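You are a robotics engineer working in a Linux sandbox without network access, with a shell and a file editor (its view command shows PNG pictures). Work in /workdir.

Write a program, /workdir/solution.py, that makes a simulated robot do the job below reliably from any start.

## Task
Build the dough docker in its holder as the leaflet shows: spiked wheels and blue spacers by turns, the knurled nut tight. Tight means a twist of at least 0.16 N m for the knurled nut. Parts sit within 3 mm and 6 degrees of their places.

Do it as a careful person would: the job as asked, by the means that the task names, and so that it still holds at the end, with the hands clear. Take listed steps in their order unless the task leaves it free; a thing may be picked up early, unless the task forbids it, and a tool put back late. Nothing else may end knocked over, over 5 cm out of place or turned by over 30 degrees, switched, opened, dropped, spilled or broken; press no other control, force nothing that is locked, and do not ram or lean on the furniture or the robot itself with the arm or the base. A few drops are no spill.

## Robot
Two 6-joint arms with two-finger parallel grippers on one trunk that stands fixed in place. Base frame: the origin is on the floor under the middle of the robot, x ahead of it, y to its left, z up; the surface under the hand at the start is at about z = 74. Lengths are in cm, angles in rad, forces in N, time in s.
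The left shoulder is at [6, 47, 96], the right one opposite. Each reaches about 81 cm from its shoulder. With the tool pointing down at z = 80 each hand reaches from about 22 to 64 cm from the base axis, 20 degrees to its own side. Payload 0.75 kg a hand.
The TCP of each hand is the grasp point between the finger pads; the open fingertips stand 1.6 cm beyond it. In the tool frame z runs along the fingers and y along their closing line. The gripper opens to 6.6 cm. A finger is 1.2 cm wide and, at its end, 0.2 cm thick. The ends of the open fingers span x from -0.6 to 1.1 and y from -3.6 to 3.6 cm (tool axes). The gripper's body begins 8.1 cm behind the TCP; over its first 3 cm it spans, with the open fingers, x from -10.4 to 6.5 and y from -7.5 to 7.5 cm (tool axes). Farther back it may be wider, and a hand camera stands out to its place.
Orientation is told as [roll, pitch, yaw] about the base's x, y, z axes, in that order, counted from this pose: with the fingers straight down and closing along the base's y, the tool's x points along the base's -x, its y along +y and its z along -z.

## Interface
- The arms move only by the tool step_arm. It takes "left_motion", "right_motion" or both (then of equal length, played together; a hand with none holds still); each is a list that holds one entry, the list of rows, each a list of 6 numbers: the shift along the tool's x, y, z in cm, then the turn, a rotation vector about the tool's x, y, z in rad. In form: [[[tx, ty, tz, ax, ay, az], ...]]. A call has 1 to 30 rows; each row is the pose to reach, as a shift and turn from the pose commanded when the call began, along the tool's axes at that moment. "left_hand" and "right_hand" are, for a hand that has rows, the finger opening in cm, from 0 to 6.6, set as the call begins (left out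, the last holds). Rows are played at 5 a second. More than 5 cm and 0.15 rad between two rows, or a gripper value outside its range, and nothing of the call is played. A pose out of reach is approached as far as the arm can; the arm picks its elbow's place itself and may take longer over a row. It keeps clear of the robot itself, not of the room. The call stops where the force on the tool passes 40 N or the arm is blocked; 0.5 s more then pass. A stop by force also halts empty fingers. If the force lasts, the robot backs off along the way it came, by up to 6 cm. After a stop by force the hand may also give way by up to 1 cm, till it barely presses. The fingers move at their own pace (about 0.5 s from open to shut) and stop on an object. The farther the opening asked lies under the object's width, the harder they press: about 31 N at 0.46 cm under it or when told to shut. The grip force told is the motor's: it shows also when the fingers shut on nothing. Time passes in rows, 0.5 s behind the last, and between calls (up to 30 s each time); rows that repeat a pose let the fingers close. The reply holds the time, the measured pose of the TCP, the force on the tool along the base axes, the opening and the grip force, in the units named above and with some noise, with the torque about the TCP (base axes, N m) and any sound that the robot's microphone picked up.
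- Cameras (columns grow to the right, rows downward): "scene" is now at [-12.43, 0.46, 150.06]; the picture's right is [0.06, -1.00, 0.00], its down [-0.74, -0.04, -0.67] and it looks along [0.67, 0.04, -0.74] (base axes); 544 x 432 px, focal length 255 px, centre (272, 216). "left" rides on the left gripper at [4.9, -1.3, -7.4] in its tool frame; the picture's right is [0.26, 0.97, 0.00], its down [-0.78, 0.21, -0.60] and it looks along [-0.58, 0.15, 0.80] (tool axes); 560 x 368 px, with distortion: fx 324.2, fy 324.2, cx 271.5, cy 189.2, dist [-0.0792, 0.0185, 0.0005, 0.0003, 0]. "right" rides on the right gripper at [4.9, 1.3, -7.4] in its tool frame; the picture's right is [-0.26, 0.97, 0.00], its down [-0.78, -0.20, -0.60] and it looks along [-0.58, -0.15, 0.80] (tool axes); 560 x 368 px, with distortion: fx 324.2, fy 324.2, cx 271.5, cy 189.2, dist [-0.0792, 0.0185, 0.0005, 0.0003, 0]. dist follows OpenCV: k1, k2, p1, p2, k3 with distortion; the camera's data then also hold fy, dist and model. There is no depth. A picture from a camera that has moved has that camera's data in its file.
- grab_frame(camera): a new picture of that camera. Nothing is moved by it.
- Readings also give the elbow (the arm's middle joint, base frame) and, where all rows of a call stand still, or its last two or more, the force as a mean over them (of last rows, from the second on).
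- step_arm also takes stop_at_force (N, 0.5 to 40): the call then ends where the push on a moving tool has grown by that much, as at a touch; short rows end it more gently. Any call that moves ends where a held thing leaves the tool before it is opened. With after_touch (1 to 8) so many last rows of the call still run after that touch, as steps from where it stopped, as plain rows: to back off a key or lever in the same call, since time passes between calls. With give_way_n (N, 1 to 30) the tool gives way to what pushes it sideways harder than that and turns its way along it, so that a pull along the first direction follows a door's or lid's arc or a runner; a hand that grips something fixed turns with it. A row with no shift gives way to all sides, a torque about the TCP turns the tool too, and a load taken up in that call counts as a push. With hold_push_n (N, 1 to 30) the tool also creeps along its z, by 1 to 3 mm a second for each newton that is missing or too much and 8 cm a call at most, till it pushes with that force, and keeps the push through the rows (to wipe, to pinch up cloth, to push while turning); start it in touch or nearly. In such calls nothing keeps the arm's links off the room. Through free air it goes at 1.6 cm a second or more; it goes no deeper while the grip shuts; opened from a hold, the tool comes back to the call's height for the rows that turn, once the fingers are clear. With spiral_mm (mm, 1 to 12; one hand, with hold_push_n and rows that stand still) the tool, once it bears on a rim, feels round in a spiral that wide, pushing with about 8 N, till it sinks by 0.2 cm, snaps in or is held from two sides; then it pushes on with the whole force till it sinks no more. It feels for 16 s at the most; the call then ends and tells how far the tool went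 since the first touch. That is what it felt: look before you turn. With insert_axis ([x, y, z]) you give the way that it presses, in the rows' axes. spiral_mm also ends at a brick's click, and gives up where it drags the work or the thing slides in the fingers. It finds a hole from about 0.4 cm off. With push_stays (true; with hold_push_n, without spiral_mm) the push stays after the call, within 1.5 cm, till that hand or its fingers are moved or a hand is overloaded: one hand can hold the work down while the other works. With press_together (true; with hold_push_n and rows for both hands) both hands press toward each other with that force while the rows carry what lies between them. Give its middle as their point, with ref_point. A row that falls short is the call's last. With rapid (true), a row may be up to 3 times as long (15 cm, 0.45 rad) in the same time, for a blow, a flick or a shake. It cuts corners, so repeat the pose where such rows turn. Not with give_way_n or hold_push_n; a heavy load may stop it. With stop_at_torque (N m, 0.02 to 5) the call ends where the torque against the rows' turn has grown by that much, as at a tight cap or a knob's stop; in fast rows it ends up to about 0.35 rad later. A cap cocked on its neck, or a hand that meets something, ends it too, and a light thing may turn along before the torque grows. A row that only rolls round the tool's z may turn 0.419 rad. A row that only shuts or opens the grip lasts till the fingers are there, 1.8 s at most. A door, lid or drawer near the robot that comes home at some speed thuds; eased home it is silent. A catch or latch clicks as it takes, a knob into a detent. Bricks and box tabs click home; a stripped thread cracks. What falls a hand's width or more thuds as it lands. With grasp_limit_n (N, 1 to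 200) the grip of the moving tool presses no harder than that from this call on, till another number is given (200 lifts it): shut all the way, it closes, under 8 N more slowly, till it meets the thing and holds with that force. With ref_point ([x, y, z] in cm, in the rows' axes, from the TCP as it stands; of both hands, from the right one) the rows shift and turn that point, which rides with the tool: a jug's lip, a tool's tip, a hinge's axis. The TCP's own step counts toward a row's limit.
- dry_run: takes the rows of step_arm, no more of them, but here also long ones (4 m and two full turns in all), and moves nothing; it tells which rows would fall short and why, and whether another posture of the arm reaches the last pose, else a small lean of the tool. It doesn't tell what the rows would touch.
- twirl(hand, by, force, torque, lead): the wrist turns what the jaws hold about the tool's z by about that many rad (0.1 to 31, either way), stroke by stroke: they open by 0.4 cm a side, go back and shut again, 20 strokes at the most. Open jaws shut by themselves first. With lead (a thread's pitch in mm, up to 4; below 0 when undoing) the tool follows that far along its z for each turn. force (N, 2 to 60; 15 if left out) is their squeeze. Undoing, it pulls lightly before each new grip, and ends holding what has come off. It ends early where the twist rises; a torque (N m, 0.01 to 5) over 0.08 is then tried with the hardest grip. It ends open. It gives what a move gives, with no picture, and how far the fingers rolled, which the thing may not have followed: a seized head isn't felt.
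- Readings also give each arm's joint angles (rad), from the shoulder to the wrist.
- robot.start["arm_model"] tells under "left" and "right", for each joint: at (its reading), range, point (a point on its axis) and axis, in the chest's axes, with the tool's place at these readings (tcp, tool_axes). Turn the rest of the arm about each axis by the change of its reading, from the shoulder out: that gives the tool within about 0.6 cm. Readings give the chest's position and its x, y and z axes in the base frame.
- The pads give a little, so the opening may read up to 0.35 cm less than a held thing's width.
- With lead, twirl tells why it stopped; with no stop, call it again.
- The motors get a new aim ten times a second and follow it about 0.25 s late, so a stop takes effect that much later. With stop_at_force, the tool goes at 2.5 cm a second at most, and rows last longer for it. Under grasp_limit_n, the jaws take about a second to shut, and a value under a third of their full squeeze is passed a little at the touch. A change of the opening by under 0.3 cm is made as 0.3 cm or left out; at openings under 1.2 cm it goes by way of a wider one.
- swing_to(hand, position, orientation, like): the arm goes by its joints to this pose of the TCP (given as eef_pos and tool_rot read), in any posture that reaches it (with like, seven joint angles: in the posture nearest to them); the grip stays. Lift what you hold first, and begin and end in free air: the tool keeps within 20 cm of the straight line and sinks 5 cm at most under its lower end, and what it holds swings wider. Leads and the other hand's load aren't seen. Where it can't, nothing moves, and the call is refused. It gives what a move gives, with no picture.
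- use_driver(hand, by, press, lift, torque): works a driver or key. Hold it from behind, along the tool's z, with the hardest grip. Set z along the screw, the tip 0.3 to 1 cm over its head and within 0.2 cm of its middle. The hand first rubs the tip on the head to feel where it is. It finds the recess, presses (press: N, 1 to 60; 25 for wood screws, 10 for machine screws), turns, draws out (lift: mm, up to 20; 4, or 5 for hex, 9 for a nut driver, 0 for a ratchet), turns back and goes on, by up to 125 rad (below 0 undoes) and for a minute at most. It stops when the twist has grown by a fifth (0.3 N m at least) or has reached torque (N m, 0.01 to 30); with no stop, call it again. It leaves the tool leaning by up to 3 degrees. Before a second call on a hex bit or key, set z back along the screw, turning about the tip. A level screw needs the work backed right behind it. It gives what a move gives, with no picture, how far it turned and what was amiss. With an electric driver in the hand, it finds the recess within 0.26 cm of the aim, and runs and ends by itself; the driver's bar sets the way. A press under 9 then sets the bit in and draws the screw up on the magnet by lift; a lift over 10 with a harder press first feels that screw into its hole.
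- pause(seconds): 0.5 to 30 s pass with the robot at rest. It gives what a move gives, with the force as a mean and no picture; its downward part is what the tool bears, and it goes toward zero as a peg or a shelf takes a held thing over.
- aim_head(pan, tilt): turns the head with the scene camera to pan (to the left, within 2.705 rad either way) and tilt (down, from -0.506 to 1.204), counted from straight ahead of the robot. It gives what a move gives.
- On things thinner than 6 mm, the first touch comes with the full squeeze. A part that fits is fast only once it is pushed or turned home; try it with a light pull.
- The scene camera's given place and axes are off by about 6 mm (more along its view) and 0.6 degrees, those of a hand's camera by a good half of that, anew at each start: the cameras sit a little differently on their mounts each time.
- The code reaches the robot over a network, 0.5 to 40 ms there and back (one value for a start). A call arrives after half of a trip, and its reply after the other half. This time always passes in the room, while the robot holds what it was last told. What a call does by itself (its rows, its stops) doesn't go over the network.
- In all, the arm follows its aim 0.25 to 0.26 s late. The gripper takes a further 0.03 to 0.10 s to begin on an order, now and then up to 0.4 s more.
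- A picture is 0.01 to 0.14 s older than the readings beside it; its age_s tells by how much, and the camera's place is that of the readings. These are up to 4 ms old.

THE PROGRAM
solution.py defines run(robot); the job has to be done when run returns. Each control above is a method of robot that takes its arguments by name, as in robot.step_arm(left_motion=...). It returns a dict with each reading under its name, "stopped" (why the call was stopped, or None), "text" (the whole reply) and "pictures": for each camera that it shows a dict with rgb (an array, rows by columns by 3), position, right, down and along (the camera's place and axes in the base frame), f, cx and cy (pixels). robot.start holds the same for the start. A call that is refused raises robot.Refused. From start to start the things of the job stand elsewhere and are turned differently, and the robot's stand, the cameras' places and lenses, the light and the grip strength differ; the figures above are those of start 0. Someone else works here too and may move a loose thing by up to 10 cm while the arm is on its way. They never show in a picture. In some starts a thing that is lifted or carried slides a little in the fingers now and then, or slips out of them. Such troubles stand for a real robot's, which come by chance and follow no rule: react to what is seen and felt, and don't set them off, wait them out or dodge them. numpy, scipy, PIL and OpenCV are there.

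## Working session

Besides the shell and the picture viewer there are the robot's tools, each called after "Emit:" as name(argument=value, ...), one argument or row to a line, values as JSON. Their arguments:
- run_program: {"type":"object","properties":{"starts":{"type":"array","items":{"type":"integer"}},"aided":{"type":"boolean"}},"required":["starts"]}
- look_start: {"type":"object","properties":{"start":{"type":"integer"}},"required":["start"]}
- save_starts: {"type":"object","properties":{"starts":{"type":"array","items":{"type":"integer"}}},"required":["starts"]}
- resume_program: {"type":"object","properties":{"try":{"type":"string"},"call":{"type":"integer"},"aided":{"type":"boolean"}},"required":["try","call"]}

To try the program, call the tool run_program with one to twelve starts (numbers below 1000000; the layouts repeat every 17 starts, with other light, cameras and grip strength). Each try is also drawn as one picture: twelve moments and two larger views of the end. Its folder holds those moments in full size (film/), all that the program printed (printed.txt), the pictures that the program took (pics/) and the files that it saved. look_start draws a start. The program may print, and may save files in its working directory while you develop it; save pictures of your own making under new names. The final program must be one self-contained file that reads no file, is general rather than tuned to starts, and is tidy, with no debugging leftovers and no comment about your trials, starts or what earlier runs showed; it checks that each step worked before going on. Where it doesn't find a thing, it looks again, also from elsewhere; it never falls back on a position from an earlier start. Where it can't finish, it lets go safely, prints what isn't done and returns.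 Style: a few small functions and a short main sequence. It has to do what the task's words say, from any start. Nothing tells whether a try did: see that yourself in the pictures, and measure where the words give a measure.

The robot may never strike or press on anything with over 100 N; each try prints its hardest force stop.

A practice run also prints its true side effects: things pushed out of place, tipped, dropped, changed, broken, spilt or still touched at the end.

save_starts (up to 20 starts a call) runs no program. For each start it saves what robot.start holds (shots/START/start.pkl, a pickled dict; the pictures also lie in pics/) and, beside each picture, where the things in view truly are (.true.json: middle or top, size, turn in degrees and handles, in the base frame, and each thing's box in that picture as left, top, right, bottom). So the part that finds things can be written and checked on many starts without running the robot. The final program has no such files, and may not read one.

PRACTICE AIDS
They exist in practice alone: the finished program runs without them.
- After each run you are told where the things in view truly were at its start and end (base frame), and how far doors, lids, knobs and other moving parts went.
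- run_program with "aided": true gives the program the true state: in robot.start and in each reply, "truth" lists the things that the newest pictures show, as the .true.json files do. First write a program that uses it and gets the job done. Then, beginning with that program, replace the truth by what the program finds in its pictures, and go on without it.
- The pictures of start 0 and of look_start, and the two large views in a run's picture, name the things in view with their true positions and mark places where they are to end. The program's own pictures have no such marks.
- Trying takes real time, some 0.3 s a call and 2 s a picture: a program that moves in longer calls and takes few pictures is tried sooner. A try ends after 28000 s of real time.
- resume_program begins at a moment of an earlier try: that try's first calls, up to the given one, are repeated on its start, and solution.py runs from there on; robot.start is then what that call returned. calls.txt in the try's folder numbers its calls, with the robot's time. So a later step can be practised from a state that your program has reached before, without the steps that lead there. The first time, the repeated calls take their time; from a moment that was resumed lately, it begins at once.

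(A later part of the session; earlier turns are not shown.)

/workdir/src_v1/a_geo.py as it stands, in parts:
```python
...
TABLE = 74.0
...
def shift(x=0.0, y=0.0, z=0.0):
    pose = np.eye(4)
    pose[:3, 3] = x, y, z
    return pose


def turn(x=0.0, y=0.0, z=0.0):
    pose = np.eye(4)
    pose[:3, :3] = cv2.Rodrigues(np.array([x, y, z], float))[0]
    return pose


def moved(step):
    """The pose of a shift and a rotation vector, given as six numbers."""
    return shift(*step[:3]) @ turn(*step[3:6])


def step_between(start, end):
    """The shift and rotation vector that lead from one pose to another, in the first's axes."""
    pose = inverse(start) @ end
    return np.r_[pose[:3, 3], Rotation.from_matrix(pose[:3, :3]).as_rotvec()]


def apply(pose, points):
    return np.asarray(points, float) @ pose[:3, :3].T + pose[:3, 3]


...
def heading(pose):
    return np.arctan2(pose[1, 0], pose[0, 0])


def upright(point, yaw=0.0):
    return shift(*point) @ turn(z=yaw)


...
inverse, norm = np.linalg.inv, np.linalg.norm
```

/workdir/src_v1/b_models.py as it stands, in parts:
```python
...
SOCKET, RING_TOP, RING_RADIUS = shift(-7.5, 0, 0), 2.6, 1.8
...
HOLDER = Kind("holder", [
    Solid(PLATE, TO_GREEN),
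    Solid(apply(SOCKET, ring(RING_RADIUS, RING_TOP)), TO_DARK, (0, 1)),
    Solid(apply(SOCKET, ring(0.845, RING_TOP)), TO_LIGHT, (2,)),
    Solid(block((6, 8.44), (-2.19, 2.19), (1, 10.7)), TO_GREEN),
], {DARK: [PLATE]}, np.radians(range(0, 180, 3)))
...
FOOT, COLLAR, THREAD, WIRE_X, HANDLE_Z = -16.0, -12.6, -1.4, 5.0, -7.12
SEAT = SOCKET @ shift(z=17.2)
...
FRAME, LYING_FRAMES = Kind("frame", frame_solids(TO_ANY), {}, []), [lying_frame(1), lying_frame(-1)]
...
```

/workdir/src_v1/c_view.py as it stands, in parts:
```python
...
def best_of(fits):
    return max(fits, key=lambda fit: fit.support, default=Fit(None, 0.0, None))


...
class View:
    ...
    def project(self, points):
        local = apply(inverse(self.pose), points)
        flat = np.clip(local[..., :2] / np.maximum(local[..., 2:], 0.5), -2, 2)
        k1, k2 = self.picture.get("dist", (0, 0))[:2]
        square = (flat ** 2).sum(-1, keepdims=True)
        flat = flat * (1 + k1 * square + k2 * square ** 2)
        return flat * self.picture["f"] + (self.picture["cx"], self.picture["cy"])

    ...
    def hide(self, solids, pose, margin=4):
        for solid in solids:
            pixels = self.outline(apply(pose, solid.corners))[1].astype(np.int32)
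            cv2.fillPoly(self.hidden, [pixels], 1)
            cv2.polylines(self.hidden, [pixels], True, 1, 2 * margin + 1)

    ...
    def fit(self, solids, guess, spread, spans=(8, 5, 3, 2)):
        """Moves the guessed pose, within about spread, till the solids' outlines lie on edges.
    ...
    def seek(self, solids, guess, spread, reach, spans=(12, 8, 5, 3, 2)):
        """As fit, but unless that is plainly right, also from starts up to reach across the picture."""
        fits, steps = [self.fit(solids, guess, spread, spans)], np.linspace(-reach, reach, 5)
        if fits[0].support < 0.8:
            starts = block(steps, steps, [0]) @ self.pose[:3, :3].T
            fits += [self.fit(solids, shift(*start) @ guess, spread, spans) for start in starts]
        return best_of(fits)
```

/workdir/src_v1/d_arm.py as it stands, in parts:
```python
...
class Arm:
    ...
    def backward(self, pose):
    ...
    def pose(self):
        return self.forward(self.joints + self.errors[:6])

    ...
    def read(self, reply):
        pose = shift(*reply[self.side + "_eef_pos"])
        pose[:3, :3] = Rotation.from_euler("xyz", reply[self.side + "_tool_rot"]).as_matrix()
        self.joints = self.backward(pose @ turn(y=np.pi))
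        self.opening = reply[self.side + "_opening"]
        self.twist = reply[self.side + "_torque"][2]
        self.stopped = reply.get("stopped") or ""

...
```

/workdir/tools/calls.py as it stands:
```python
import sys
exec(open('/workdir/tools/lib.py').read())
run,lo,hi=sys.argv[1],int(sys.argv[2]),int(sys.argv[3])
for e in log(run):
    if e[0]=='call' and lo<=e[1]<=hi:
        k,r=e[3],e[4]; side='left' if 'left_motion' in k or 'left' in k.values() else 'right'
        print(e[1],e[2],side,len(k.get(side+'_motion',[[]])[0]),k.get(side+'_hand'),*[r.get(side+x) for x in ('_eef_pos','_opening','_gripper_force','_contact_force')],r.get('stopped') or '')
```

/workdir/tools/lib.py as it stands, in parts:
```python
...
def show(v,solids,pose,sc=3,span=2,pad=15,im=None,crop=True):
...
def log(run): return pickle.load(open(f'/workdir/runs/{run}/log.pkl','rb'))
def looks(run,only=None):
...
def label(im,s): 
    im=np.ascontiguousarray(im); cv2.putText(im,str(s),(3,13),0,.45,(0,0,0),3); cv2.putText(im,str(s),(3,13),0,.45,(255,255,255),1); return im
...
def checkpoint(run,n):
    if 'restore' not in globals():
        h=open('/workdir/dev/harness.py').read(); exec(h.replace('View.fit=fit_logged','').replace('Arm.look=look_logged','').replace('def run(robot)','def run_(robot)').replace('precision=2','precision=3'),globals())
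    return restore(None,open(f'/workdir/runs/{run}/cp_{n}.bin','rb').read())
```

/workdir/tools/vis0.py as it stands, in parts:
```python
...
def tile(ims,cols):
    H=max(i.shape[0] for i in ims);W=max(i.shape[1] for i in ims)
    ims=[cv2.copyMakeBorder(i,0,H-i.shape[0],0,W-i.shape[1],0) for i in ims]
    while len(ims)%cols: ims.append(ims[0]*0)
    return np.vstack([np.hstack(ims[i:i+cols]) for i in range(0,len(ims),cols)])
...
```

Emit:
run_program(
  starts=[1,2,11,10],
  aided=true,
)

```text
start 1: the program ran to its end; ended at 201 s after 105 calls; force stops 0; side effects: dk frame is still touched; picture: runs/032_start1/film.png
truly, at the start (base frame, cm): docker holder middle [38.9, -4.6, 79.4], turned 100.0 degrees; docker frame middle [34.9, -36.1, 75.3], turned -81.0 degrees; spiked wheel middle [22.4, 12.5, 74.7], turned -29.0 degrees; wheel spacer middle [28.2, -6.2, 74.5], turned -13.0 degrees; spiked wheel middle [22.5, 23.7, 74.7], turned 83.0 degrees; wheel spacer middle [27.7, 5.2, 74.5], turned -3.0 degrees; spiked wheel middle [35.1, 15.6, 74.7], turned 93.0 degrees; spiked wheel middle [44.0, 35.1, 74.7], turned 46.0 degrees; spiked wheel middle [44.9, 17.5, 74.7], turned 101.0 degrees; knurled nut middle [24.8, -20.4, 74.7], turned -111.0 degrees; leaflet middle [68.6, 8.0, 87.3], turned -97.0 degrees
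truly, at the end (base frame, cm): docker holder middle [35.6, 9.4, 79.4], turned 102.0 degrees; docker frame middle [35.2, 10.3, 86.5], turned 102.0 degrees; spiked wheel middle [22.4, 12.5, 74.7], turned -29.0 degrees; wheel spacer middle [28.2, -6.2, 74.5], turned -13.0 degrees; spiked wheel middle [22.5, 23.7, 74.7], turned 83.0 degrees; wheel spacer middle [27.7, 5.2, 74.5], turned -3.0 degrees; spiked wheel middle [33.9, 27.5, 74.7], turned 90.0 degrees; spiked wheel middle [44.0, 35.1, 74.7], turned 46.0 degrees; wheel spacer middle [27.0, -14.2, 74.5], turned -119.0 degrees; knurled nut middle [24.8, -20.4, 74.7], turned -111.0 degrees; leaflet middle [68.6, 8.0, 87.3], turned -97.0 degrees
8] 101.0 true ([38.9, -4.6, 79.4], 100.0, 0)
[18 40s]   learn_from_holder True {4: 0.98}
[20 43s]   learn_from_holder False {4: 0.84}
[23 52s]   learn_from_holder True {4: 1.0}
[25 56s]   learn_from_holder False {4: 0.88}
[27 61s]   locate_holder [39.99 -4.82] 100.3 true ([38.9, -4.6, 79.4], 100.0, 0)
[29 63s]   learn_from_holder True {4: 0.91}
[29 63s]   calibrate right [38.98 -4.55] 100.8 true ([38.9, -4.6, 79.4], 100.0, 0)
[32 70s]   search True {'wheel': 5, 'spacer': 4, 'frame': 1, 'nut': 1}
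[32 70s] == mark find the things
[32 70s]   plan_pull [-4. 14.  0.] [('wheel', array([34.56, 16.03]))]
[34 77s]   measure left lean -0.0 wheel [34.71 16.12 74.02] moved 0.2 true ([35.1, 15.6, 74.7], 93.0, 0)
[37 81s]   land -0.06 [-0.04  0.09 -0.06] [-0.6, 1.6, 1.3]
[38 83s]   shut_on 5.6 5.35 32.2
[42 89s]   land 0.09 [ 0.1  -0.08  0.09] [-1.3, 0.2, 1.2]
[44 92s]   put_down [33.11 27.91]
[44 92s]   plan_pull [-4. 14.  0.] []
[44 92s] pull [-2.  7.  0.] [38.98 -4.55] 100.8 true ([38.9, -4.6, 79.4], 100.0, 0)
[50 105s]   land 0.08 [0.07 0.01 0.08] [-2.1, -1.9, 1.4]
[51 106s]   shut_on 3.6 3.56 33.0
[58 121s]   learn_from_holder True {4: 1.0}
[58 121s]   calibrate right [36.65  1.46] 104.3 true ([37.0, 1.6, 79.4], 104.0, 0)
[58 121s]   pull [36.65  1.46] 104.3 true ([37.0, 1.6, 79.4], 104.0, 0)
[58 121s]   plan_pull [-2.  8.  0.] []
[58 121s] pull [-2.  8.  0.] [36.65  1.46] 104.3 true ([37.0, 1.6, 79.4], 104.0, 0)
[63 136s]   land -0.03 [ 0.12 -0.06 -0.03] [-1.9, -2.3, 1.1]
[64 137s]   shut_on 3.6 3.6 32.9
[72 151s]   learn_from_holder True {4: 1.0}
[72 151s]   calibrate right [35.08  9.39] 102.3 true ([35.6, 9.4, 79.4], 102.0, 0)
[72 151s]   pull [35.08  9.39] 102.3 true ([35.6, 9.4, 79.4], 102.0, 0)
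[72 151s] == mark bring_holder
[74 159s]   measure right lean 0.24 frame [ 34.69 -35.11  74.21] moved 0.0 true ([34.9, -36.1, 75.3], -81.0, 88)
[77 164s]   land 0.12 [0.03 0.14 0.12] [0.0, -0.8, 1.0]
[78 165s]   shut_on 2.6 2.51 32.8
[84 177s]   find_tip [ 41.45   9.66 102.12] off [ 0.54  0.3  -0.26] score 0.68
[89 183s]   land -0.09 [ 0.03 -0.13 -0.09] [3.3, -1.9, 1.0]
[90 184s]   shut_on 1.0 0.92 32.3
[93 189s]   hand_over 0.23 [32.76  7.06 94.09] ([33.2, 6.9, 93.9], -165.0, 1)
[93 189s] == mark hand_over
[96 195s] ([35.3, 10.4, 87.4], 102.0, 1) ([35.6, 9.4, 79.4], 102.0, 0) [36.74  2.1  95.6 ]
[96 195s] == mark hover
[105 201s] ([35.2, 10.3, 86.5], 102.0, 2) ([35.6, 9.4, 79.4], 102.0, 0)
[105 201s] == mark set the frame in the holder
[105 201s] end; real 306 cpu 37

start 2: the program ran to its end; ended at 119 s after 64 calls; force stops 0; side effects: dk frame is still touched; picture: runs/032_start2/film.png
truly, at the start (base frame, cm): docker holder middle [38.0, 1.0, 79.4], turned -90.0 degrees; docker frame middle [38.9, -25.7, 75.3], turned -72.0 degrees; spiked wheel middle [22.1, 18.2, 74.7], turned -170.0 degrees; spiked wheel middle [22.9, 39.4, 74.7], turned 151.0 degrees; spiked wheel middle [35.4, 20.7, 74.7], turned 63.0 degrees; spiked wheel middle [53.1, 35.1, 74.7], turned -101.0 degrees; spiked wheel middle [48.3, 15.5, 74.7], turned -60.0 degrees; leaflet middle [66.0, 4.4, 87.3], turned -98.0 degrees
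truly, at the end (base frame, cm): docker holder middle [38.0, 1.0, 79.4], turned -90.0 degrees; docker frame middle [41.5, -0.2, 86.7], turned -77.0 degrees; spiked wheel middle [22.1, 18.2, 74.7], turned -170.0 degrees; spiked wheel middle [22.9, 39.4, 74.7], turned 151.0 degrees; spiked wheel middle [35.4, 20.7, 74.7], turned 63.0 degrees; spiked wheel middle [53.1, 35.1, 74.7], turned -101.0 degrees; wheel spacer middle [23.5, 4.6, 74.5], turned -17.0 degrees; leaflet middle [66.0, 4.4, 87.3], turned -98.0 degrees
[6 6s]   locate_holder [37.61  1.7 ] -89.9 true ([38.0, 1.0, 79.4], -90.0, 0)
[8 13s]   learn_from_holder True {4: 0.97}
[10 16s]   learn_from_holder True {4: 1.0}
[13 26s]   learn_from_holder True {4: 1.0}
[13 26s]   calibrate left [39.59  1.97] -88.8 true ([38.0, 1.0, 79.4], -90.0, 0)
[16 36s]   learn_from_holder True {4: 1.0}
[19 46s]   learn_from_holder True {4: 1.0}
[21 49s]   learn_from_holder False {4: 0.94}
[23 52s]   learn_from_holder True {4: 0.99}
[23 52s]   calibrate right [39.43  1.3 ] -90.2 true ([38.0, 1.0, 79.4], -90.0, 0)
[28 62s]   search True {'wheel': 5, 'spacer': 4, 'nut': 1, 'frame': 1}
[28 62s] == mark find the things
[28 62s] == mark bring_holder
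[31 68s]   measure right lean 0.01 frame [ 39.36 -24.95  73.98] moved 1.5 true ([38.9, -25.7, 75.3], -72.0, 88)
[34 73s]   land -0.05 [-0.1   0.06 -0.05] [0.5, -0.2, 1.8]
[35 74s]   shut_on 2.6 2.51 32.5
[41 87s]   find_tip [ 40.7   10.18 102.35] off [-0.05  1.12 -0.51] score 0.84
[45 93s]   land -0.0 [-0.    0.04 -0.  ] [0.2, 0.0, 1.1]
[46 94s]   shut_on 1.0 0.92 33.5
[49 99s]   hand_over 0.21 [31.98  7.61 94.35] ([31.3, 7.2, 94.1], -164.0, 1)
[49 99s] == mark hand_over
[55 113s] ([41.3, -0.1, 87.8], -77.0, 8) ([38.0, 1.0, 79.4], -90.0, 0) [39.43  8.93 95.62]
[55 113s] == mark hover
[64 119s] ([41.5, -0.2, 86.7], -77.0, 8) ([38.0, 1.0, 79.4], -90.0, 0)
[64 119s] == mark set the frame in the holder
[64 119s] end; real 182 cpu 15

start 11: the program ran to its end; ended at 280 s after 123 calls; force stops 0; side effects: dk frame is still touched; picture: runs/032_start11/film.png
truly, at the start (base frame, cm): docker holder middle [51.3, -1.0, 79.4], turned 112.0 degrees; docker frame middle [38.2, -28.3, 75.3], turned -105.0 degrees; spiked wheel middle [32.3, 20.2, 74.7], turned 69.0 degrees; spiked wheel middle [32.7, 35.6, 74.7], turned 2.0 degrees; wheel spacer middle [37.6, 0.9, 74.5], turned 74.0 degrees; spiked wheel middle [52.9, 26.6, 74.7], turned -96.0 degrees; spiked wheel middle [44.8, 43.8, 74.7], turned -95.0 degrees; spiked wheel middle [54.7, 17.8, 74.7], turned -105.0 degrees; knurled nut middle [29.8, -10.0, 74.7], turned -89.0 degrees; leaflet middle [76.8, 5.5, 87.3], turned -94.0 degrees
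truly, at the end (base frame, cm): docker holder middle [42.2, 15.0, 79.4], turned 114.0 degrees; docker frame middle [42.1, 16.1, 86.1], turned 113.0 degrees; spiked wheel middle [54.2, 36.7, 74.7], turned 92.0 degrees; spiked wheel middle [32.7, 35.6, 74.7], turned 2.0 degrees; wheel spacer middle [37.6, 0.9, 74.5], turned 74.0 degrees; spiked wheel middle [52.9, 26.6, 74.7], turned -96.0 degrees; spiked wheel middle [44.8, 43.8, 74.7], turned -95.0 degrees; wheel spacer middle [32.5, -1.0, 74.5], turned 2.0 degrees; spiked wheel middle [54.7, 17.8, 74.7], turned -105.0 degrees; knurled nut middle [29.8, -10.0, 74.7], turned -89.0 degrees; leaflet middle [76.8, 5.5, 87.3], turned -94.0 degrees
[27 66s]   plan_pull [-8. 20.  0.] []
[27 66s] pull [-2.67  6.67  0.  ] [51.42 -1.35] 111.4 true ([51.3, -1.0, 79.4], 112.0, 0)
[32 79s]   land 0.06 [0.06 0.1  0.06] [-2.4, -1.8, 1.4]
[33 81s]   shut_on 3.6 3.56 25.3
[41 100s]   learn_from_holder False {4: 0.9}
[44 110s]   learn_from_holder True {4: 0.97}
[44 110s]   calibrate right [48.97  4.77] 115.2 true ([48.8, 5.2, 79.4], 116.0, 0)
[44 110s]   pull [48.97  4.77] 115.2 true ([48.8, 5.2, 79.4], 116.0, 0)
[44 110s]   plan_pull [-8. 12.  0.] [('wheel', array([32.7 , 20.28]))]
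[47 124s]   measure left lean 0.01 wheel [32.16 19.69 73.94] moved 0.8 true ([32.3, 20.2, 74.7], 69.0, 0)
[50 129s]   land -0.0 [-0.  -0.1 -0. ] [0.2, -0.3, 1.1]
[51 130s]   shut_on 5.6 5.33 24.8
[54 137s]   land -0.09 [ 0.23 -0.42 -0.09] [-2.3, 0.2, 1.3]
[56 140s]   put_down [54.23 36.56]
[56 140s]   plan_pull [-10.  10.   0.] []
[56 140s] pull [-5.  5.  0.] [48.97  4.77] 115.2 true ([48.8, 5.2, 79.4], 116.0, 0)
[62 156s]   land 0.14 [-0.04  0.01  0.14] [-3.3, -2.2, 0.7]
[63 157s]   shut_on 3.6 3.53 25.0
[71 176s]   learn_from_holder False {4: 0.97}
[73 178s]   learn_from_holder True {4: 0.92}
[73 178s]   calibrate right [44.76  9.5 ] 113.7 true ([44.6, 9.9, 79.4], 115.0, 0)
[73 178s]   pull [44.76  9.5 ] 113.7 true ([44.6, 9.9, 79.4], 115.0, 0)
[73 178s]   plan_pull [-4.  6.  0.] []
[73 178s] pull [-4.  6.  0.] [44.76  9.5 ] 113.7 true ([44.6, 9.9, 79.4], 115.0, 0)
[78 198s]   land 0.14 [-0.06  0.03  0.14] [-2.6, -2.9, 2.0]
[79 199s]   shut_on 3.6 3.56 24.7
[87 219s]   learn_from_holder True {4: 0.94}
[87 219s]   calibrate right [42.43 14.71] 113.6 true ([42.2, 15.0, 79.4], 114.0, 0)
[87 219s]   pull [42.43 14.71] 113.6 true ([42.2, 15.0, 79.4], 114.0, 0)
[87 219s] == mark bring_holder
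[89 226s]   measure right lean -0.02 frame [ 38.25 -27.66  73.93] moved 0.0 true ([38.2, -28.3, 75.3], -105.0, 88)
[92 232s]   land 0.04 [ 0.02 -0.07  0.04] [0.5, -0.7, 1.1]
[93 234s]   shut_on 2.6 2.51 25.2
[100 248s]   find_tip [ 33.76   9.1  103.37] off [-0.22  0.15  0.35] score 0.8
[104 254s]   land 0.11 [ 0.06 -0.    0.11] [2.2, -4.5, 1.1]
[105 256s]   shut_on 1.0 0.93 24.2
[108 260s]   hand_over 0.21 [27.34 15.58 95.39] ([27.7, 15.7, 95.0], 135.0, 1)
[108 260s] == mark hand_over
[114 274s] ([41.8, 16.2, 87.4], 114.0, 2) ([42.2, 15.0, 79.4], 114.0, 0) [45.18  7.93 95.7 ]
[114 274s] == mark hover
[123 280s] ([42.1, 16.1, 86.1], 113.0, 1) ([42.2, 15.0, 79.4], 114.0, 0)
[123 280s] == mark set the frame in the holder
[123 280s] end; real 423 cpu 46

start 10: the program ran to its end; ended at 265 s after 134 calls; force stops 0; side effects: dk frame is still touched; picture: runs/032_start10/film.png
truly, at the start (base frame, cm): docker holder middle [47.6, -9.7, 79.4], turned 71.0 degrees; docker frame middle [40.6, -38.4, 75.3], turned -90.0 degrees; spiked wheel middle [25.3, 13.8, 74.7], turned -105.0 degrees; spiked wheel middle [34.6, 23.4, 74.7], turned -113.0 degrees; wheel spacer middle [34.1, -9.5, 74.5], turned -86.0 degrees; spiked wheel middle [39.6, 12.9, 74.7], turned -141.0 degrees; wheel spacer middle [35.7, -21.2, 74.5], turned -123.0 degrees; spiked wheel middle [45.0, 26.6, 74.7], turned 120.0 degrees; spiked wheel middle [53.1, 13.0, 74.7], turned -168.0 degrees; knurled nut middle [24.2, -30.7, 74.7], turned -90.0 degrees
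truly, at the end (base frame, cm): docker holder middle [38.3, 3.3, 79.4], turned -4.0 degrees; docker frame middle [40.0, 3.7, 86.5], turned -3.0 degrees; spiked wheel middle [25.3, 13.8, 74.7], turned -105.0 degrees; wheel spacer middle [33.0, -34.8, 74.5], turned -120.0 degrees; spiked wheel middle [34.6, 23.4, 74.7], turned -113.0 degrees; wheel spacer middle [30.2, -23.1, 74.5], turned -86.0 degrees; spiked wheel middle [54.5, 26.7, 74.7], turned -121.0 degrees; wheel spacer middle [35.7, -21.2, 74.5], turned -123.0 degrees; spiked wheel middle [45.0, 26.6, 74.7], turned 120.0 degrees; wheel spacer middle [26.8, -18.9, 74.5], turned 52.0 degrees; spiked wheel middle [53.1, 13.0, 74.7], turned -168.0 degrees; knurled nut middle [24.2, -30.7, 74.7], turned -90.0 degrees
9.8
[45 91s]   land 0.04 [0.03 0.13 0.04] [0.7, -0.5, 1.4]
[47 94s]   put_down [ 33.03 -34.86]
[47 94s]   plan_pull [-16.  14.   0.] [('wheel', array([38.55, 12.09]))]
[50 104s]   measure left lean 0.02 wheel [39.32 13.22 73.98] moved 1.4 true ([39.6, 12.9, 74.7], -141.0, 0)
[53 108s]   land 0.03 [-0.04  0.04  0.03] [-0.1, 0.5, 1.0]
[54 110s]   shut_on 5.6 5.28 29.7
[58 116s]   land 0.26 [ 0.34 -0.68  0.26] [1.8, -0.9, -1.3]
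[60 119s]   put_down [54.35 27.3 ]
[60 119s]   plan_pull [-16.  14.   0.] []
[60 119s] pull [-5.33  4.67  0.  ] [47.66 -9.39] 72.0 true ([47.6, -9.7, 79.4], 71.0, 0)
[66 131s]   land -0.02 [-0.13 -0.07 -0.02] [-1.0, -1.3, 0.7]
[67 133s]   shut_on 3.6 3.59 29.7
[75 148s]   learn_from_holder True {4: 0.93}
[75 148s]   calibrate right [43.52 -6.14] 46.8 true ([43.5, -6.4, 79.4], 46.0, 0)
[75 148s]   pull [43.52 -6.14] 46.8 true ([43.5, -6.4, 79.4], 46.0, 0)
[75 148s]   plan_pull [-8. 16.  0.] []
[75 148s] pull [-4.  8.  0.] [43.52 -6.14] 46.8 true ([43.5, -6.4, 79.4], 46.0, 0)
[80 162s]   land -0.09 [-0.05 -0.02 -0.09] [1.1, -0.4, 1.1]
[81 164s]   shut_on 3.6 3.5 30.0
[87 175s]   learn_from_holder True {4: 0.91}
[87 175s]   calibrate right [40.93 -0.9 ] 21.9 true ([40.7, -1.4, 79.4], 21.0, 0)
[87 175s]   pull [40.93 -0.9 ] 21.9 true ([40.7, -1.4, 79.4], 21.0, 0)
[87 175s]   plan_pull [-4.  8.  0.] []
[87 175s] pull [-4.  8.  0.] [40.93 -0.9 ] 21.9 true ([40.7, -1.4, 79.4], 21.0, 0)
[92 194s]   land 0.08 [-0.04 -0.05  0.08] [-1.9, -3.3, 0.5]
[93 195s]   shut_on 3.6 3.54 29.9
[100 209s]   learn_from_holder True {4: 0.83}
[100 209s]   calibrate right [38.46  3.92] -3.4 true ([38.3, 3.3, 79.4], -4.0, 0)
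[100 209s]   pull [38.46  3.92] -3.4 true ([38.3, 3.3, 79.4], -4.0, 0)
[100 209s] == mark bring_holder
[102 216s]   measure right lean -0.02 frame [ 40.78 -37.16  74.02] moved 0.9 true ([40.6, -38.4, 75.3], -90.0, 88)
[105 222s]   land 0.01 [-0.04 -0.01  0.01] [-1.0, -1.3, 0.9]
[106 223s]   shut_on 2.6 2.42 30.1
[112 235s]   find_tip [ 40.85   9.16 102.05] off [ 0.1  -0.1  -0.32] score 0.93
[116 241s]   land 0.07 [0.05 0.01 0.07] [0.2, 1.3, 1.7]
[117 242s]   shut_on 1.0 0.92 30.2
[120 247s]   hand_over 0.23 [32.09  6.45 94.12] ([32.5, 6.4, 93.6], -165.0, 1)
[120 247s] == mark hand_over
[125 259s] ([39.9, 3.8, 87.3], -3.0, 1) ([38.3, 3.3, 79.4], -4.0, 0) [30.99  4.3  95.58]
[125 259s] == mark hover
[134 265s] ([40.0, 3.7, 86.5], -3.0, 1) ([38.3, 3.3, 79.4], -4.0, 0)
[134 265s] == mark set the frame in the holder
[134 265s] end; real 405 cpu 48
```

```bash
cd /workdir && python3 tools/calls.py 032_start2 45 64 | cut -c1-200; python3 - <<'E'
exec(open('/workdir/tools/lib.py').read())
ims=[]
for run,n in (('032_start1',95),('032_start2',54),('032_start11',113),('032_start10',124)):
    V=looks(run,range(n,n+20))
    for k,v in list(V.items()):
        ims.append(label(v.picture['rgb'][:260,:,::-1].copy(),f'{run} {k}'))
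ims=[im for i,im in enumerate(ims) if i%5 in (0,1,4)]
cv2.imwrite('v/a.png',tile(ims,3))
E
```

```text
45 step_arm left 4 None [39.73, 10.68, 100.76] 2.8 0.2 [0.2, 0.0, 1.1] 
46 step_arm left 4 0.0 [39.68, 10.63, 100.72] 0.92 33.5 [1.3, 0.4, 2.6] 
47 step_arm right 4 6.6 [31.56, 6.16, 96.64] 6.59 0.1 [-1.1, -1.0, 0.5] 
48 step_arm right 5 None [32.76, 1.93, 96.82] 6.59 0.1 [2.2, 3.0, -1.9] 
49 step_arm right 5 None [34.0, -2.44, 97.08] 6.59 0.1 [3.6, 2.5, -2.4] 
50 step_arm right 15 None [33.08, -41.68, 100.87] 6.59 0.0 [3.5, -0.1, -0.1] 
51 step_arm left 30 None [38.38, 9.84, 100.78] 0.91 32.9 [0.0, 0.2, -1.5] 
52 step_arm left 11 None [38.25, 9.37, 93.63] 0.91 33.3 [-0.2, 1.0, -0.9] 
53 step_arm left 2 None [38.21, 9.38, 93.64] 0.91 33.7 [1.3, -0.8, -2.9] 
54 step_arm left 2 None [38.19, 9.28, 93.71] 0.91 32.9 [-0.2, 1.2, -2.6] 
55 grab_frame left 0 None None None None None 
56 step_arm left 3 None [35.81, 9.07, 93.29] 0.91 33.0 [3.0, -3.6, -2.1] 
57 grab_frame left 0 None None None None None 
58 step_arm left 4 None [38.09, 6.78, 93.93] 0.91 33.8 [-3.5, 4.6, -2.1] 
59 grab_frame left 0 None None None None None 
60 step_arm left 5 None [38.42, 11.55, 93.8] 0.91 33.0 [2.3, -3.8, -2.0] 
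61 grab_frame left 0 None None None None None 
62 step_arm left 3 None [38.11, 9.27, 92.49] 0.91 32.5 [-2.0, 3.8, -3.7] 
63 step_arm left 2 None [38.36, 9.21, 92.48] 0.91 32.6 [-3.9, 2.7, -1.5] 
64 grab_frame left 0 None None None None None 
```

View /workdir/v/a.png

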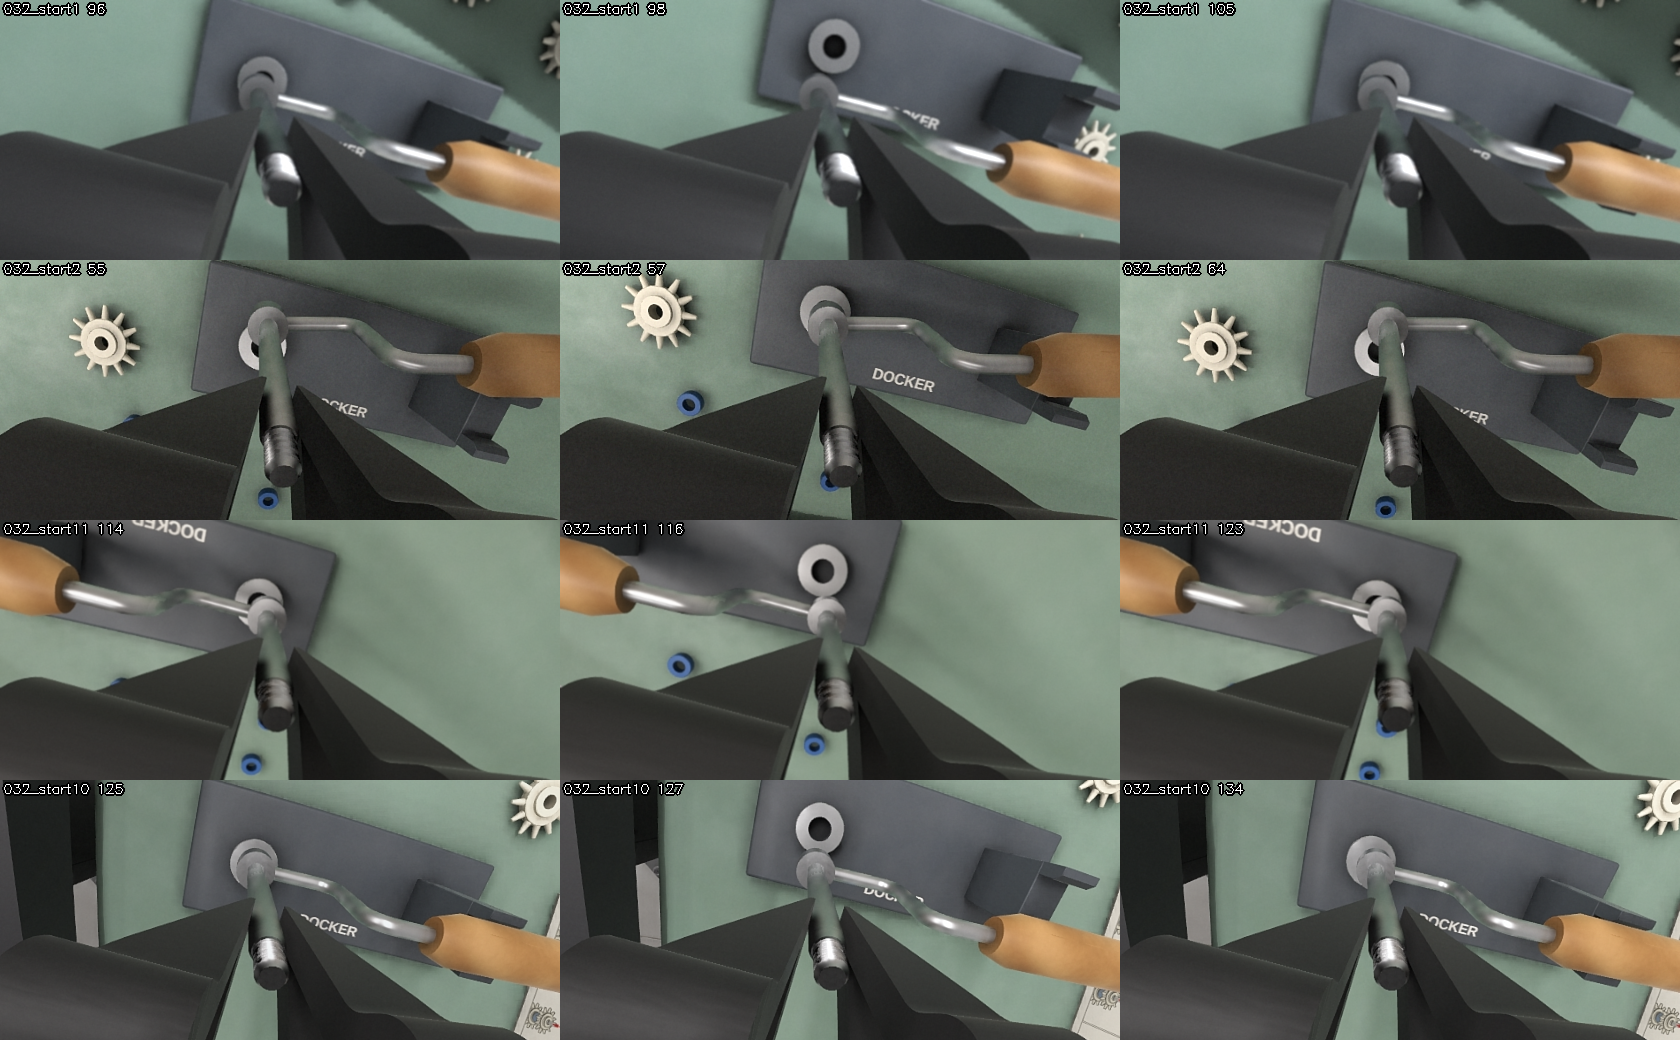

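```bash
cd /workdir && python3 - <<'E'
exec(open('/workdir/tools/lib.py').read())
for run,lo,hi in (('032_start2',45,55),('030_start10',102,117)):
  for e in log(run):
    if e[0]=='call' and lo<=e[1]<=hi:
        r=e[4]; print(e[1],e[2],[k for k in e[3]],r.get('left_eef_pos'),r.get('left_tool_rot'),[(t['centre'],t['yaw'],t['tilt']) for t in r.get('truth',[]) if 'frame' in t['name']])
b=checkpoint('032_start2',49); a=b.left; a.joints=a.backward(a.aim)
for e in log('032_start2'):
    if e[0]=='call' and e[1]==51:
        for row in e[3]['left_motion'][0]:
            p=a.aim@moved(row); f=p@a.held.pose; print(f[:3,3],np.degrees(heading(f)).round(),np.degrees(np.arccos(f[2,2])).round(),a.backward(p))
E
```

```text
45 step_arm ['left_motion'] [39.73, 10.68, 100.76] [0.068, 0.232, 1.889] [([31.0, 7.1, 94.7], -164.0, 2)]
46 step_arm ['left_motion', 'left_hand'] [39.68, 10.63, 100.72] [0.07, 0.234, 1.887] [([31.1, 7.0, 94.7], -164.0, 2)]
47 step_arm ['right_motion', 'right_hand'] [39.72, 10.69, 100.56] [0.067, 0.229, 1.887] [([31.3, 7.2, 94.2], -164.0, 2)]
48 step_arm ['right_motion'] [39.71, 10.7, 100.52] [0.068, 0.227, 1.886] [([31.3, 7.2, 94.1], -164.0, 1)]
49 step_arm ['right_motion'] [39.73, 10.73, 100.47] [0.068, 0.227, 1.886] [([31.3, 7.2, 94.1], -164.0, 1)]
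50 step_arm ['right_motion'] [39.7, 10.73, 100.39] [0.068, 0.225, 1.886] [([31.2, 7.2, 94.0], -164.0, 1)]
51 step_arm ['left_motion'] [38.38, 9.84, 100.78] [0.215, -0.066, -1.993] [([48.1, 6.6, 96.8], -12.0, 14)]
52 step_arm ['left_motion'] [38.25, 9.37, 93.63] [0.022, 0.136, -3.1] [([41.4, 0.0, 87.7], -77.0, 9)]
53 step_arm ['left_motion'] [38.21, 9.38, 93.64] [0.023, 0.133, -3.1] [([41.3, 0.0, 87.7], -77.0, 8)]
54 step_arm ['left_motion'] [38.19, 9.28, 93.71] [0.025, 0.134, -3.1] [([41.3, -0.1, 87.8], -77.0, 8)]
55 grab_frame ['camera'] None None [([41.3, -0.1, 87.8], -77.0, 8)]
102 step_arm ['left_motion'] [33.15, 7.53, 100.24] [0.091, 0.558, -2.532] [([29.2, 16.5, 94.2], 120.0, 0)]
103 step_arm ['left_motion', 'left_hand'] [33.18, 7.47, 100.01] [0.09, 0.559, -2.536] [([29.2, 16.4, 94.1], 120.0, 0)]
104 step_arm ['right_motion', 'right_hand'] [33.13, 7.46, 99.85] [0.089, 0.555, -2.539] [([29.3, 16.2, 93.4], 120.0, 3)]
105 step_arm ['right_motion'] [33.12, 7.46, 99.84] [0.089, 0.555, -2.539] [([29.3, 16.2, 93.4], 120.0, 3)]
106 step_arm ['left_motion'] [34.28, 42.04, 100.58] [0.044, -0.019, -0.452] [([30.6, 34.2, 94.0], -131.0, 27)]
107 step_arm ['right_motion'] [34.24, 42.06, 100.56] [0.042, -0.019, -0.45] [([30.5, 34.3, 93.9], -131.0, 26)]
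108 step_arm ['right_motion'] [34.23, 42.07, 100.56] [0.042, -0.019, -0.45] [([30.5, 34.3, 93.9], -131.0, 26)]
109 grab_frame ['camera'] None None [([30.5, 34.3, 93.9], -131.0, 26)]
110 step_arm ['right_motion', 'right_hand'] [34.2, 42.09, 100.55] [0.042, -0.019, -0.45] [([30.4, 34.3, 93.9], -131.0, 26)]
111 grab_frame ['camera'] None None [([30.4, 34.3, 93.9], -131.0, 26)]
112 step_arm ['right_motion'] [34.18, 42.09, 100.52] [0.042, -0.019, -0.448] [([30.4, 34.4, 93.9], -131.0, 26)]
113 step_arm ['left_motion'] [34.59, -11.65, 93.03] [-0.003, 0.534, 2.288] [([43.3, -7.4, 86.6], 25.0, 3)]
114 step_arm ['right_motion', 'right_hand'] [34.61, -11.67, 93.0] [-0.005, 0.534, 2.288] [([43.2, -7.3, 86.6], 25.0, 3)]
115 step_arm ['left_motion'] [34.65, -11.44, 91.42] [0.0, 0.541, 2.288] [([43.4, -7.2, 85.1], 25.0, 3)]
116 grab_frame ['camera'] None None [([43.4, -7.2, 85.1], 25.0, 3)]
117 step_arm ['left_motion'] [34.21, 42.07, 100.79] [0.049, -0.031, -0.464] [([30.5, 34.5, 93.9], -133.0, 29)]
[ 39.47   10.928 106.351] -163.0 6.0 [-0.752  0.287  1.276 -0.182  1.342 -2.601]
[ 38.953  11.412 109.272] -163.0 9.0 [-0.752  0.227  1.276 -0.182  1.342 -2.601]
[ 38.847  11.065 108.005] -171.0 7.0 [-0.76   0.248  1.283 -0.173  1.337 -2.464]
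[ 38.723  10.978 107.793] -178.0 8.0 [-0.764  0.25   1.285 -0.165  1.334 -2.331]
[ 38.597  10.905 107.576] 174.0 9.0 [-0.768  0.253  1.288 -0.157  1.331 -2.199]
[ 38.47   10.847 107.355] 167.0 10.0 [-0.772  0.255  1.29  -0.15   1.328 -2.066]
[ 38.347  10.802 107.131] 159.0 11.0 [-0.777  0.258  1.292 -0.142  1.325 -1.933]
[ 38.227  10.771 106.904] 151.0 13.0 [-0.781  0.26   1.294 -0.134  1.322 -1.801]
[ 38.113  10.754 106.675] 143.0 14.0 [-0.785  0.263  1.297 -0.127  1.319 -1.668]
[ 38.007  10.748 106.445] 135.0 16.0 [-0.789  0.265  1.299 -0.119  1.317 -1.535]
[ 37.91   10.753 106.214] 127.0 17.0 [-0.793  0.268  1.301 -0.111  1.314 -1.403]
[ 37.824  10.768 105.984] 118.0 19.0 [-0.797  0.27   1.303 -0.104  1.311 -1.27 ]
[ 37.749  10.791 105.754] 110.0 20.0 [-0.801  0.273  1.305 -0.096  1.308 -1.137]
[ 37.687  10.82  105.526] 102.0 21.0 [-0.805  0.275  1.308 -0.088  1.305 -1.004]
[ 37.639  10.854 105.301] 94.0 22.0 [-0.81   0.278  1.31  -0.081  1.302 -0.872]
[ 37.604  10.891 105.079] 86.0 23.0 [-0.814  0.28   1.312 -0.073  1.299 -0.739]
[ 37.583  10.929 104.861] 78.0 24.0 [-0.818  0.282  1.314 -0.065  1.296 -0.606]
[ 37.575  10.966 104.647] 70.0 24.0 [-0.822  0.285  1.317 -0.057  1.293 -0.474]
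[ 37.581  10.999 104.438] 62.0 25.0 [-0.826  0.287  1.319 -0.05   1.29  -0.341]
[ 37.6    11.027 104.234] 54.0 25.0 [-0.83   0.29   1.321 -0.042  1.287 -0.208]
[ 37.63   11.049 104.036] 47.0 25.0 [-0.834  0.292  1.323 -0.034  1.284 -0.076]
[ 37.671  11.062 103.844] 39.0 25.0 [-0.838  0.295  1.326 -0.027  1.281  0.057]
[ 37.72   11.064 103.657] 31.0 25.0 [-0.843  0.297  1.328 -0.019  1.278  0.19 ]
[ 37.778  11.056 103.476] 24.0 25.0 [-0.847  0.3    1.33  -0.011  1.275  0.323]
[ 37.841  11.034 103.301] 16.0 24.0 [-0.851  0.302  1.332 -0.004  1.272  0.455]
[ 37.908  10.999 103.131] 8.0 24.0 [-0.855  0.305  1.335  0.004  1.269  0.588]
[ 37.977  10.95  102.965] 0.0 23.0 [-0.859  0.307  1.337  0.012  1.267  0.721]
[ 38.046  10.887 102.804] -8.0 22.0 [-0.863  0.31   1.339  0.019  1.264  0.853]
[ 38.112  10.808 102.647] -16.0 21.0 [-0.867  0.312  1.341  0.027  1.261  0.986]
[ 38.175  10.716 102.493] -24.0 20.0 [-0.871  0.314  1.344  0.035  1.258  1.119]
```

```bash
cd /workdir && cat > tools/t7.py <<'E'
exec(open('/workdir/tools/lib.py').read())
np.set_printoptions(precision=2,suppress=True)
SETS=(('032_start1',96),('032_start2',55),('032_start11',114),('032_start10',125))
def sight(b,v,tcp,guess):
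    pivot=shift(z=-2.3)
    fits=[v.fit(FRAME.solids,guess,[0.2,0.2,0.5,0.1,0.03,0.1],(12,8,5,3,2))]
    if fits[0].support<.8:
        fits+=[v.fit(FRAME.solids,guess@pivot@turn(x=a)@turn(z=c)@inverse(pivot),[0.2,0.2,0.5,0.05,0.03,0.1],(12,8,5,3,2)) for a in (-.16,-.08,0,.08,.16) for c in (-.3,-.15,0,.15,.3)]
    f=best_of(fits)
    hid=v.hidden.copy()
    v.hide(FRAME.solids,f.pose,2)
    h=v.seek(HOLDER.solids,b.holder.pose,[.5,.5,.5,.01,.01,.02],.8)
    return f,h,hid
if __name__=='__main__':
  ims=[]
  for run,n in SETS:
    b=checkpoint(run,n); V=looks(run,range(n,n+20))
    for i,(k,v) in enumerate(V.items()):
        f,h,hid=sight(b,v,v.tcp,v.tcp@b.left.held.pose)
        rel=inverse(h.pose@SEAT)@f.pose
        T={t['name'].split()[-1]:t for t in v.truth}; H=upright((*T['holder']['centre'][:2],TABLE),np.radians(T['holder']['yaw']))@SEAT
        print(run,k,f'{f.support:.2f} {h.support:.2f}','foot in hand',apply(inverse(v.tcp)@f.pose,(0,0,FOOT)),'ring',apply(h.pose@SOCKET,(0,0,RING_TOP)),'tilt',step_between(b.holder.pose,h.pose)[3:]*57.3,'mid',apply(rel,(9.6-.55,0,-8)),'true',apply(inverse(H),T['frame']['centre']),'yaw',round(np.degrees(heading(rel)),1),T['frame']['yaw']-T['holder']['yaw'])
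        if i in (0,4):
            im=show(v,HOLDER.solids,h.pose,2,crop=False); v.hidden=hid; im=show(v,FRAME.solids,f.pose,2,im=im,crop=False); x=int(v.project(apply(f.pose,(0,0,-12)))[0])*2; ims.append(im[:480,x-280:x+280])
  cv2.imwrite('/workdir/v/a.png',tile(ims,3))
E
python3 tools/t7.py
```

```text
032_start1 96 0.60 0.88 foot in hand [-3.345 -0.294 13.369] ring [36.859  2.55  76.186] tilt [ 0.256 -0.885 -0.603] mid [ 8.772  0.155 -3.377] true [ 8.541  0.086 -3.8  ] yaw 1.3 0.0
032_start1 98 0.68 0.81 foot in hand [-3.562  0.294 13.992] ring [36.857  2.457 76.239] tilt [ 0.011 -0.883 -0.54 ] mid [ 8.913 -2.59  -3.668] true [ 8.412 -2.443 -3.7  ] yaw 1.5 0.0
032_start1 100 0.66 0.81 foot in hand [-3.105 -0.185 13.719] ring [36.879  2.515 76.156] tilt [ 0.254 -0.993 -0.344] mid [11.611  0.436 -4.156] true [11.271  0.425 -4.2  ] yaw 0.1 -1.0
032_start1 102 0.70 0.77 foot in hand [-3.033 -0.22  13.222] ring [37.127  2.291 76.346] tilt [ 0.309 -0.625 -0.488] mid [ 7.988 -1.875 -4.83 ] true [ 8.455  1.126 -5.5  ] yaw -20.3 -1.0
032_start1 105 0.59 0.79 foot in hand [-3.15  -0.258 13.333] ring [36.87   2.548 76.053] tilt [ 0.563 -1.173 -0.553] mid [ 8.276 -2.586 -3.855] true [ 8.463  0.204 -4.7  ] yaw -19.0 0.0
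032_start2 55 0.60 0.73 foot in hand [-0.816 -0.169 14.058] ring [38.921  8.94  76.671] tilt [0.16  0.408 0.656] mid [ 8.607  3.276 -3.531] true [ 8.6  3.3 -3.4] yaw 13.2 13.0
032_start2 57 0.60 0.90 foot in hand [-0.818 -0.178 14.044] ring [38.901  8.962 76.545] tilt [0.171 0.329 0.857] mid [ 8.901  0.877 -3.729] true [ 8.9  0.9 -3.7] yaw 12.8 13.0
032_start2 59 0.67 0.80 foot in hand [-0.452 -0.282 14.035] ring [38.889  8.924 76.586] tilt [0.132 0.258 0.796] mid [11.162  3.173 -3.142] true [11.1  3.1 -3.1] yaw 12.9 13.0
032_start2 61 0.72 0.76 foot in hand [-0.525 -0.316 14.006] ring [38.919  8.996 76.448] tilt [0.112 0.285 0.696] mid [ 6.497  3.578 -3.155] true [ 6.4  3.6 -3.1] yaw 12.6 13.0
032_start2 64 0.67 0.79 foot in hand [-0.494 -0.224 14.088] ring [38.891  8.939 76.622] tilt [0.102 0.231 0.821] mid [ 8.784  3.46  -4.671] true [ 8.7  3.5 -4.5] yaw 12.8 13.0
032_start11 114 0.66 0.92 foot in hand [-2.655  0.288 13.874] ring [44.969  8.02  76.417] tilt [ 0.071 -0.505  0.362] mid [ 8.846 -0.257 -3.703] true [ 8.759 -0.123 -3.8  ] yaw -0.9 0.0
032_start11 116 0.61 0.90 foot in hand [-2.656  0.279 13.874] ring [45.01   7.908 76.1  ] tilt [ 0.158 -0.606  1.102] mid [ 8.719  1.953 -3.295] true [ 8.476  2.193 -3.7  ] yaw -1.7 -1.0
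032_start11 118 0.68 0.88 foot in hand [-2.668  0.289 13.915] ring [45.001  8.022 76.586] tilt [ 0.219 -0.116  0.139] mid [ 6.248 -0.611 -3.659] true [ 6.139 -0.598 -3.6  ] yaw -0.9 -1.0
032_start11 120 0.65 0.89 foot in hand [-2.641  0.304 13.882] ring [44.99   7.946 76.574] tilt [0.313 0.011 0.121] mid [11.136 -0.306 -3.939] true [11.094 -0.287 -4.   ] yaw -0.3 0.0
032_start11 123 0.62 0.88 foot in hand [-2.654  0.303 13.867] ring [44.995  8.008 76.465] tilt [ 0.21  -0.49   0.215] mid [ 8.63  -0.338 -5.004] true [ 8.546 -0.356 -5.1  ] yaw -0.8 -1.0
032_start10 125 0.87 0.97 foot in hand [-2.172 -0.269 13.789] ring [30.806  4.102 76.652] tilt [0.497 0.107 0.032] mid [ 9.047  0.577 -3.968] true [ 9.061  0.61  -3.9  ] yaw 0.8 1.0
032_start10 127 0.85 0.91 foot in hand [-2.182 -0.27  13.78 ] ring [30.796  4.112 76.731] tilt [0.229 0.037 0.032] mid [ 9.113 -1.849 -3.382] true [ 9.029 -1.798 -3.3  ] yaw 1.0 1.0
032_start10 129 0.81 0.97 foot in hand [-2.185 -0.277 13.842] ring [30.789  4.113 76.638] tilt [ 0.601 -0.119 -0.066] mid [11.663  0.691 -4.304] true [11.562  0.685 -4.2  ] yaw 1.0 1.0
032_start10 131 0.76 0.94 foot in hand [-2.194 -0.249 13.801] ring [30.749  4.156 76.627] tilt [ 0.486 -0.1    0.1  ] mid [ 6.673  0.627 -3.798] true [ 6.546  0.735 -3.7  ] yaw 1.0 1.0
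032_start10 134 0.83 0.97 foot in hand [-2.183 -0.259 13.828] ring [30.801  4.126 76.678] tilt [0.498 0.148 0.041] mid [ 9.229  0.454 -4.847] true [ 9.168  0.518 -4.7  ] yaw 0.8 1.0
```

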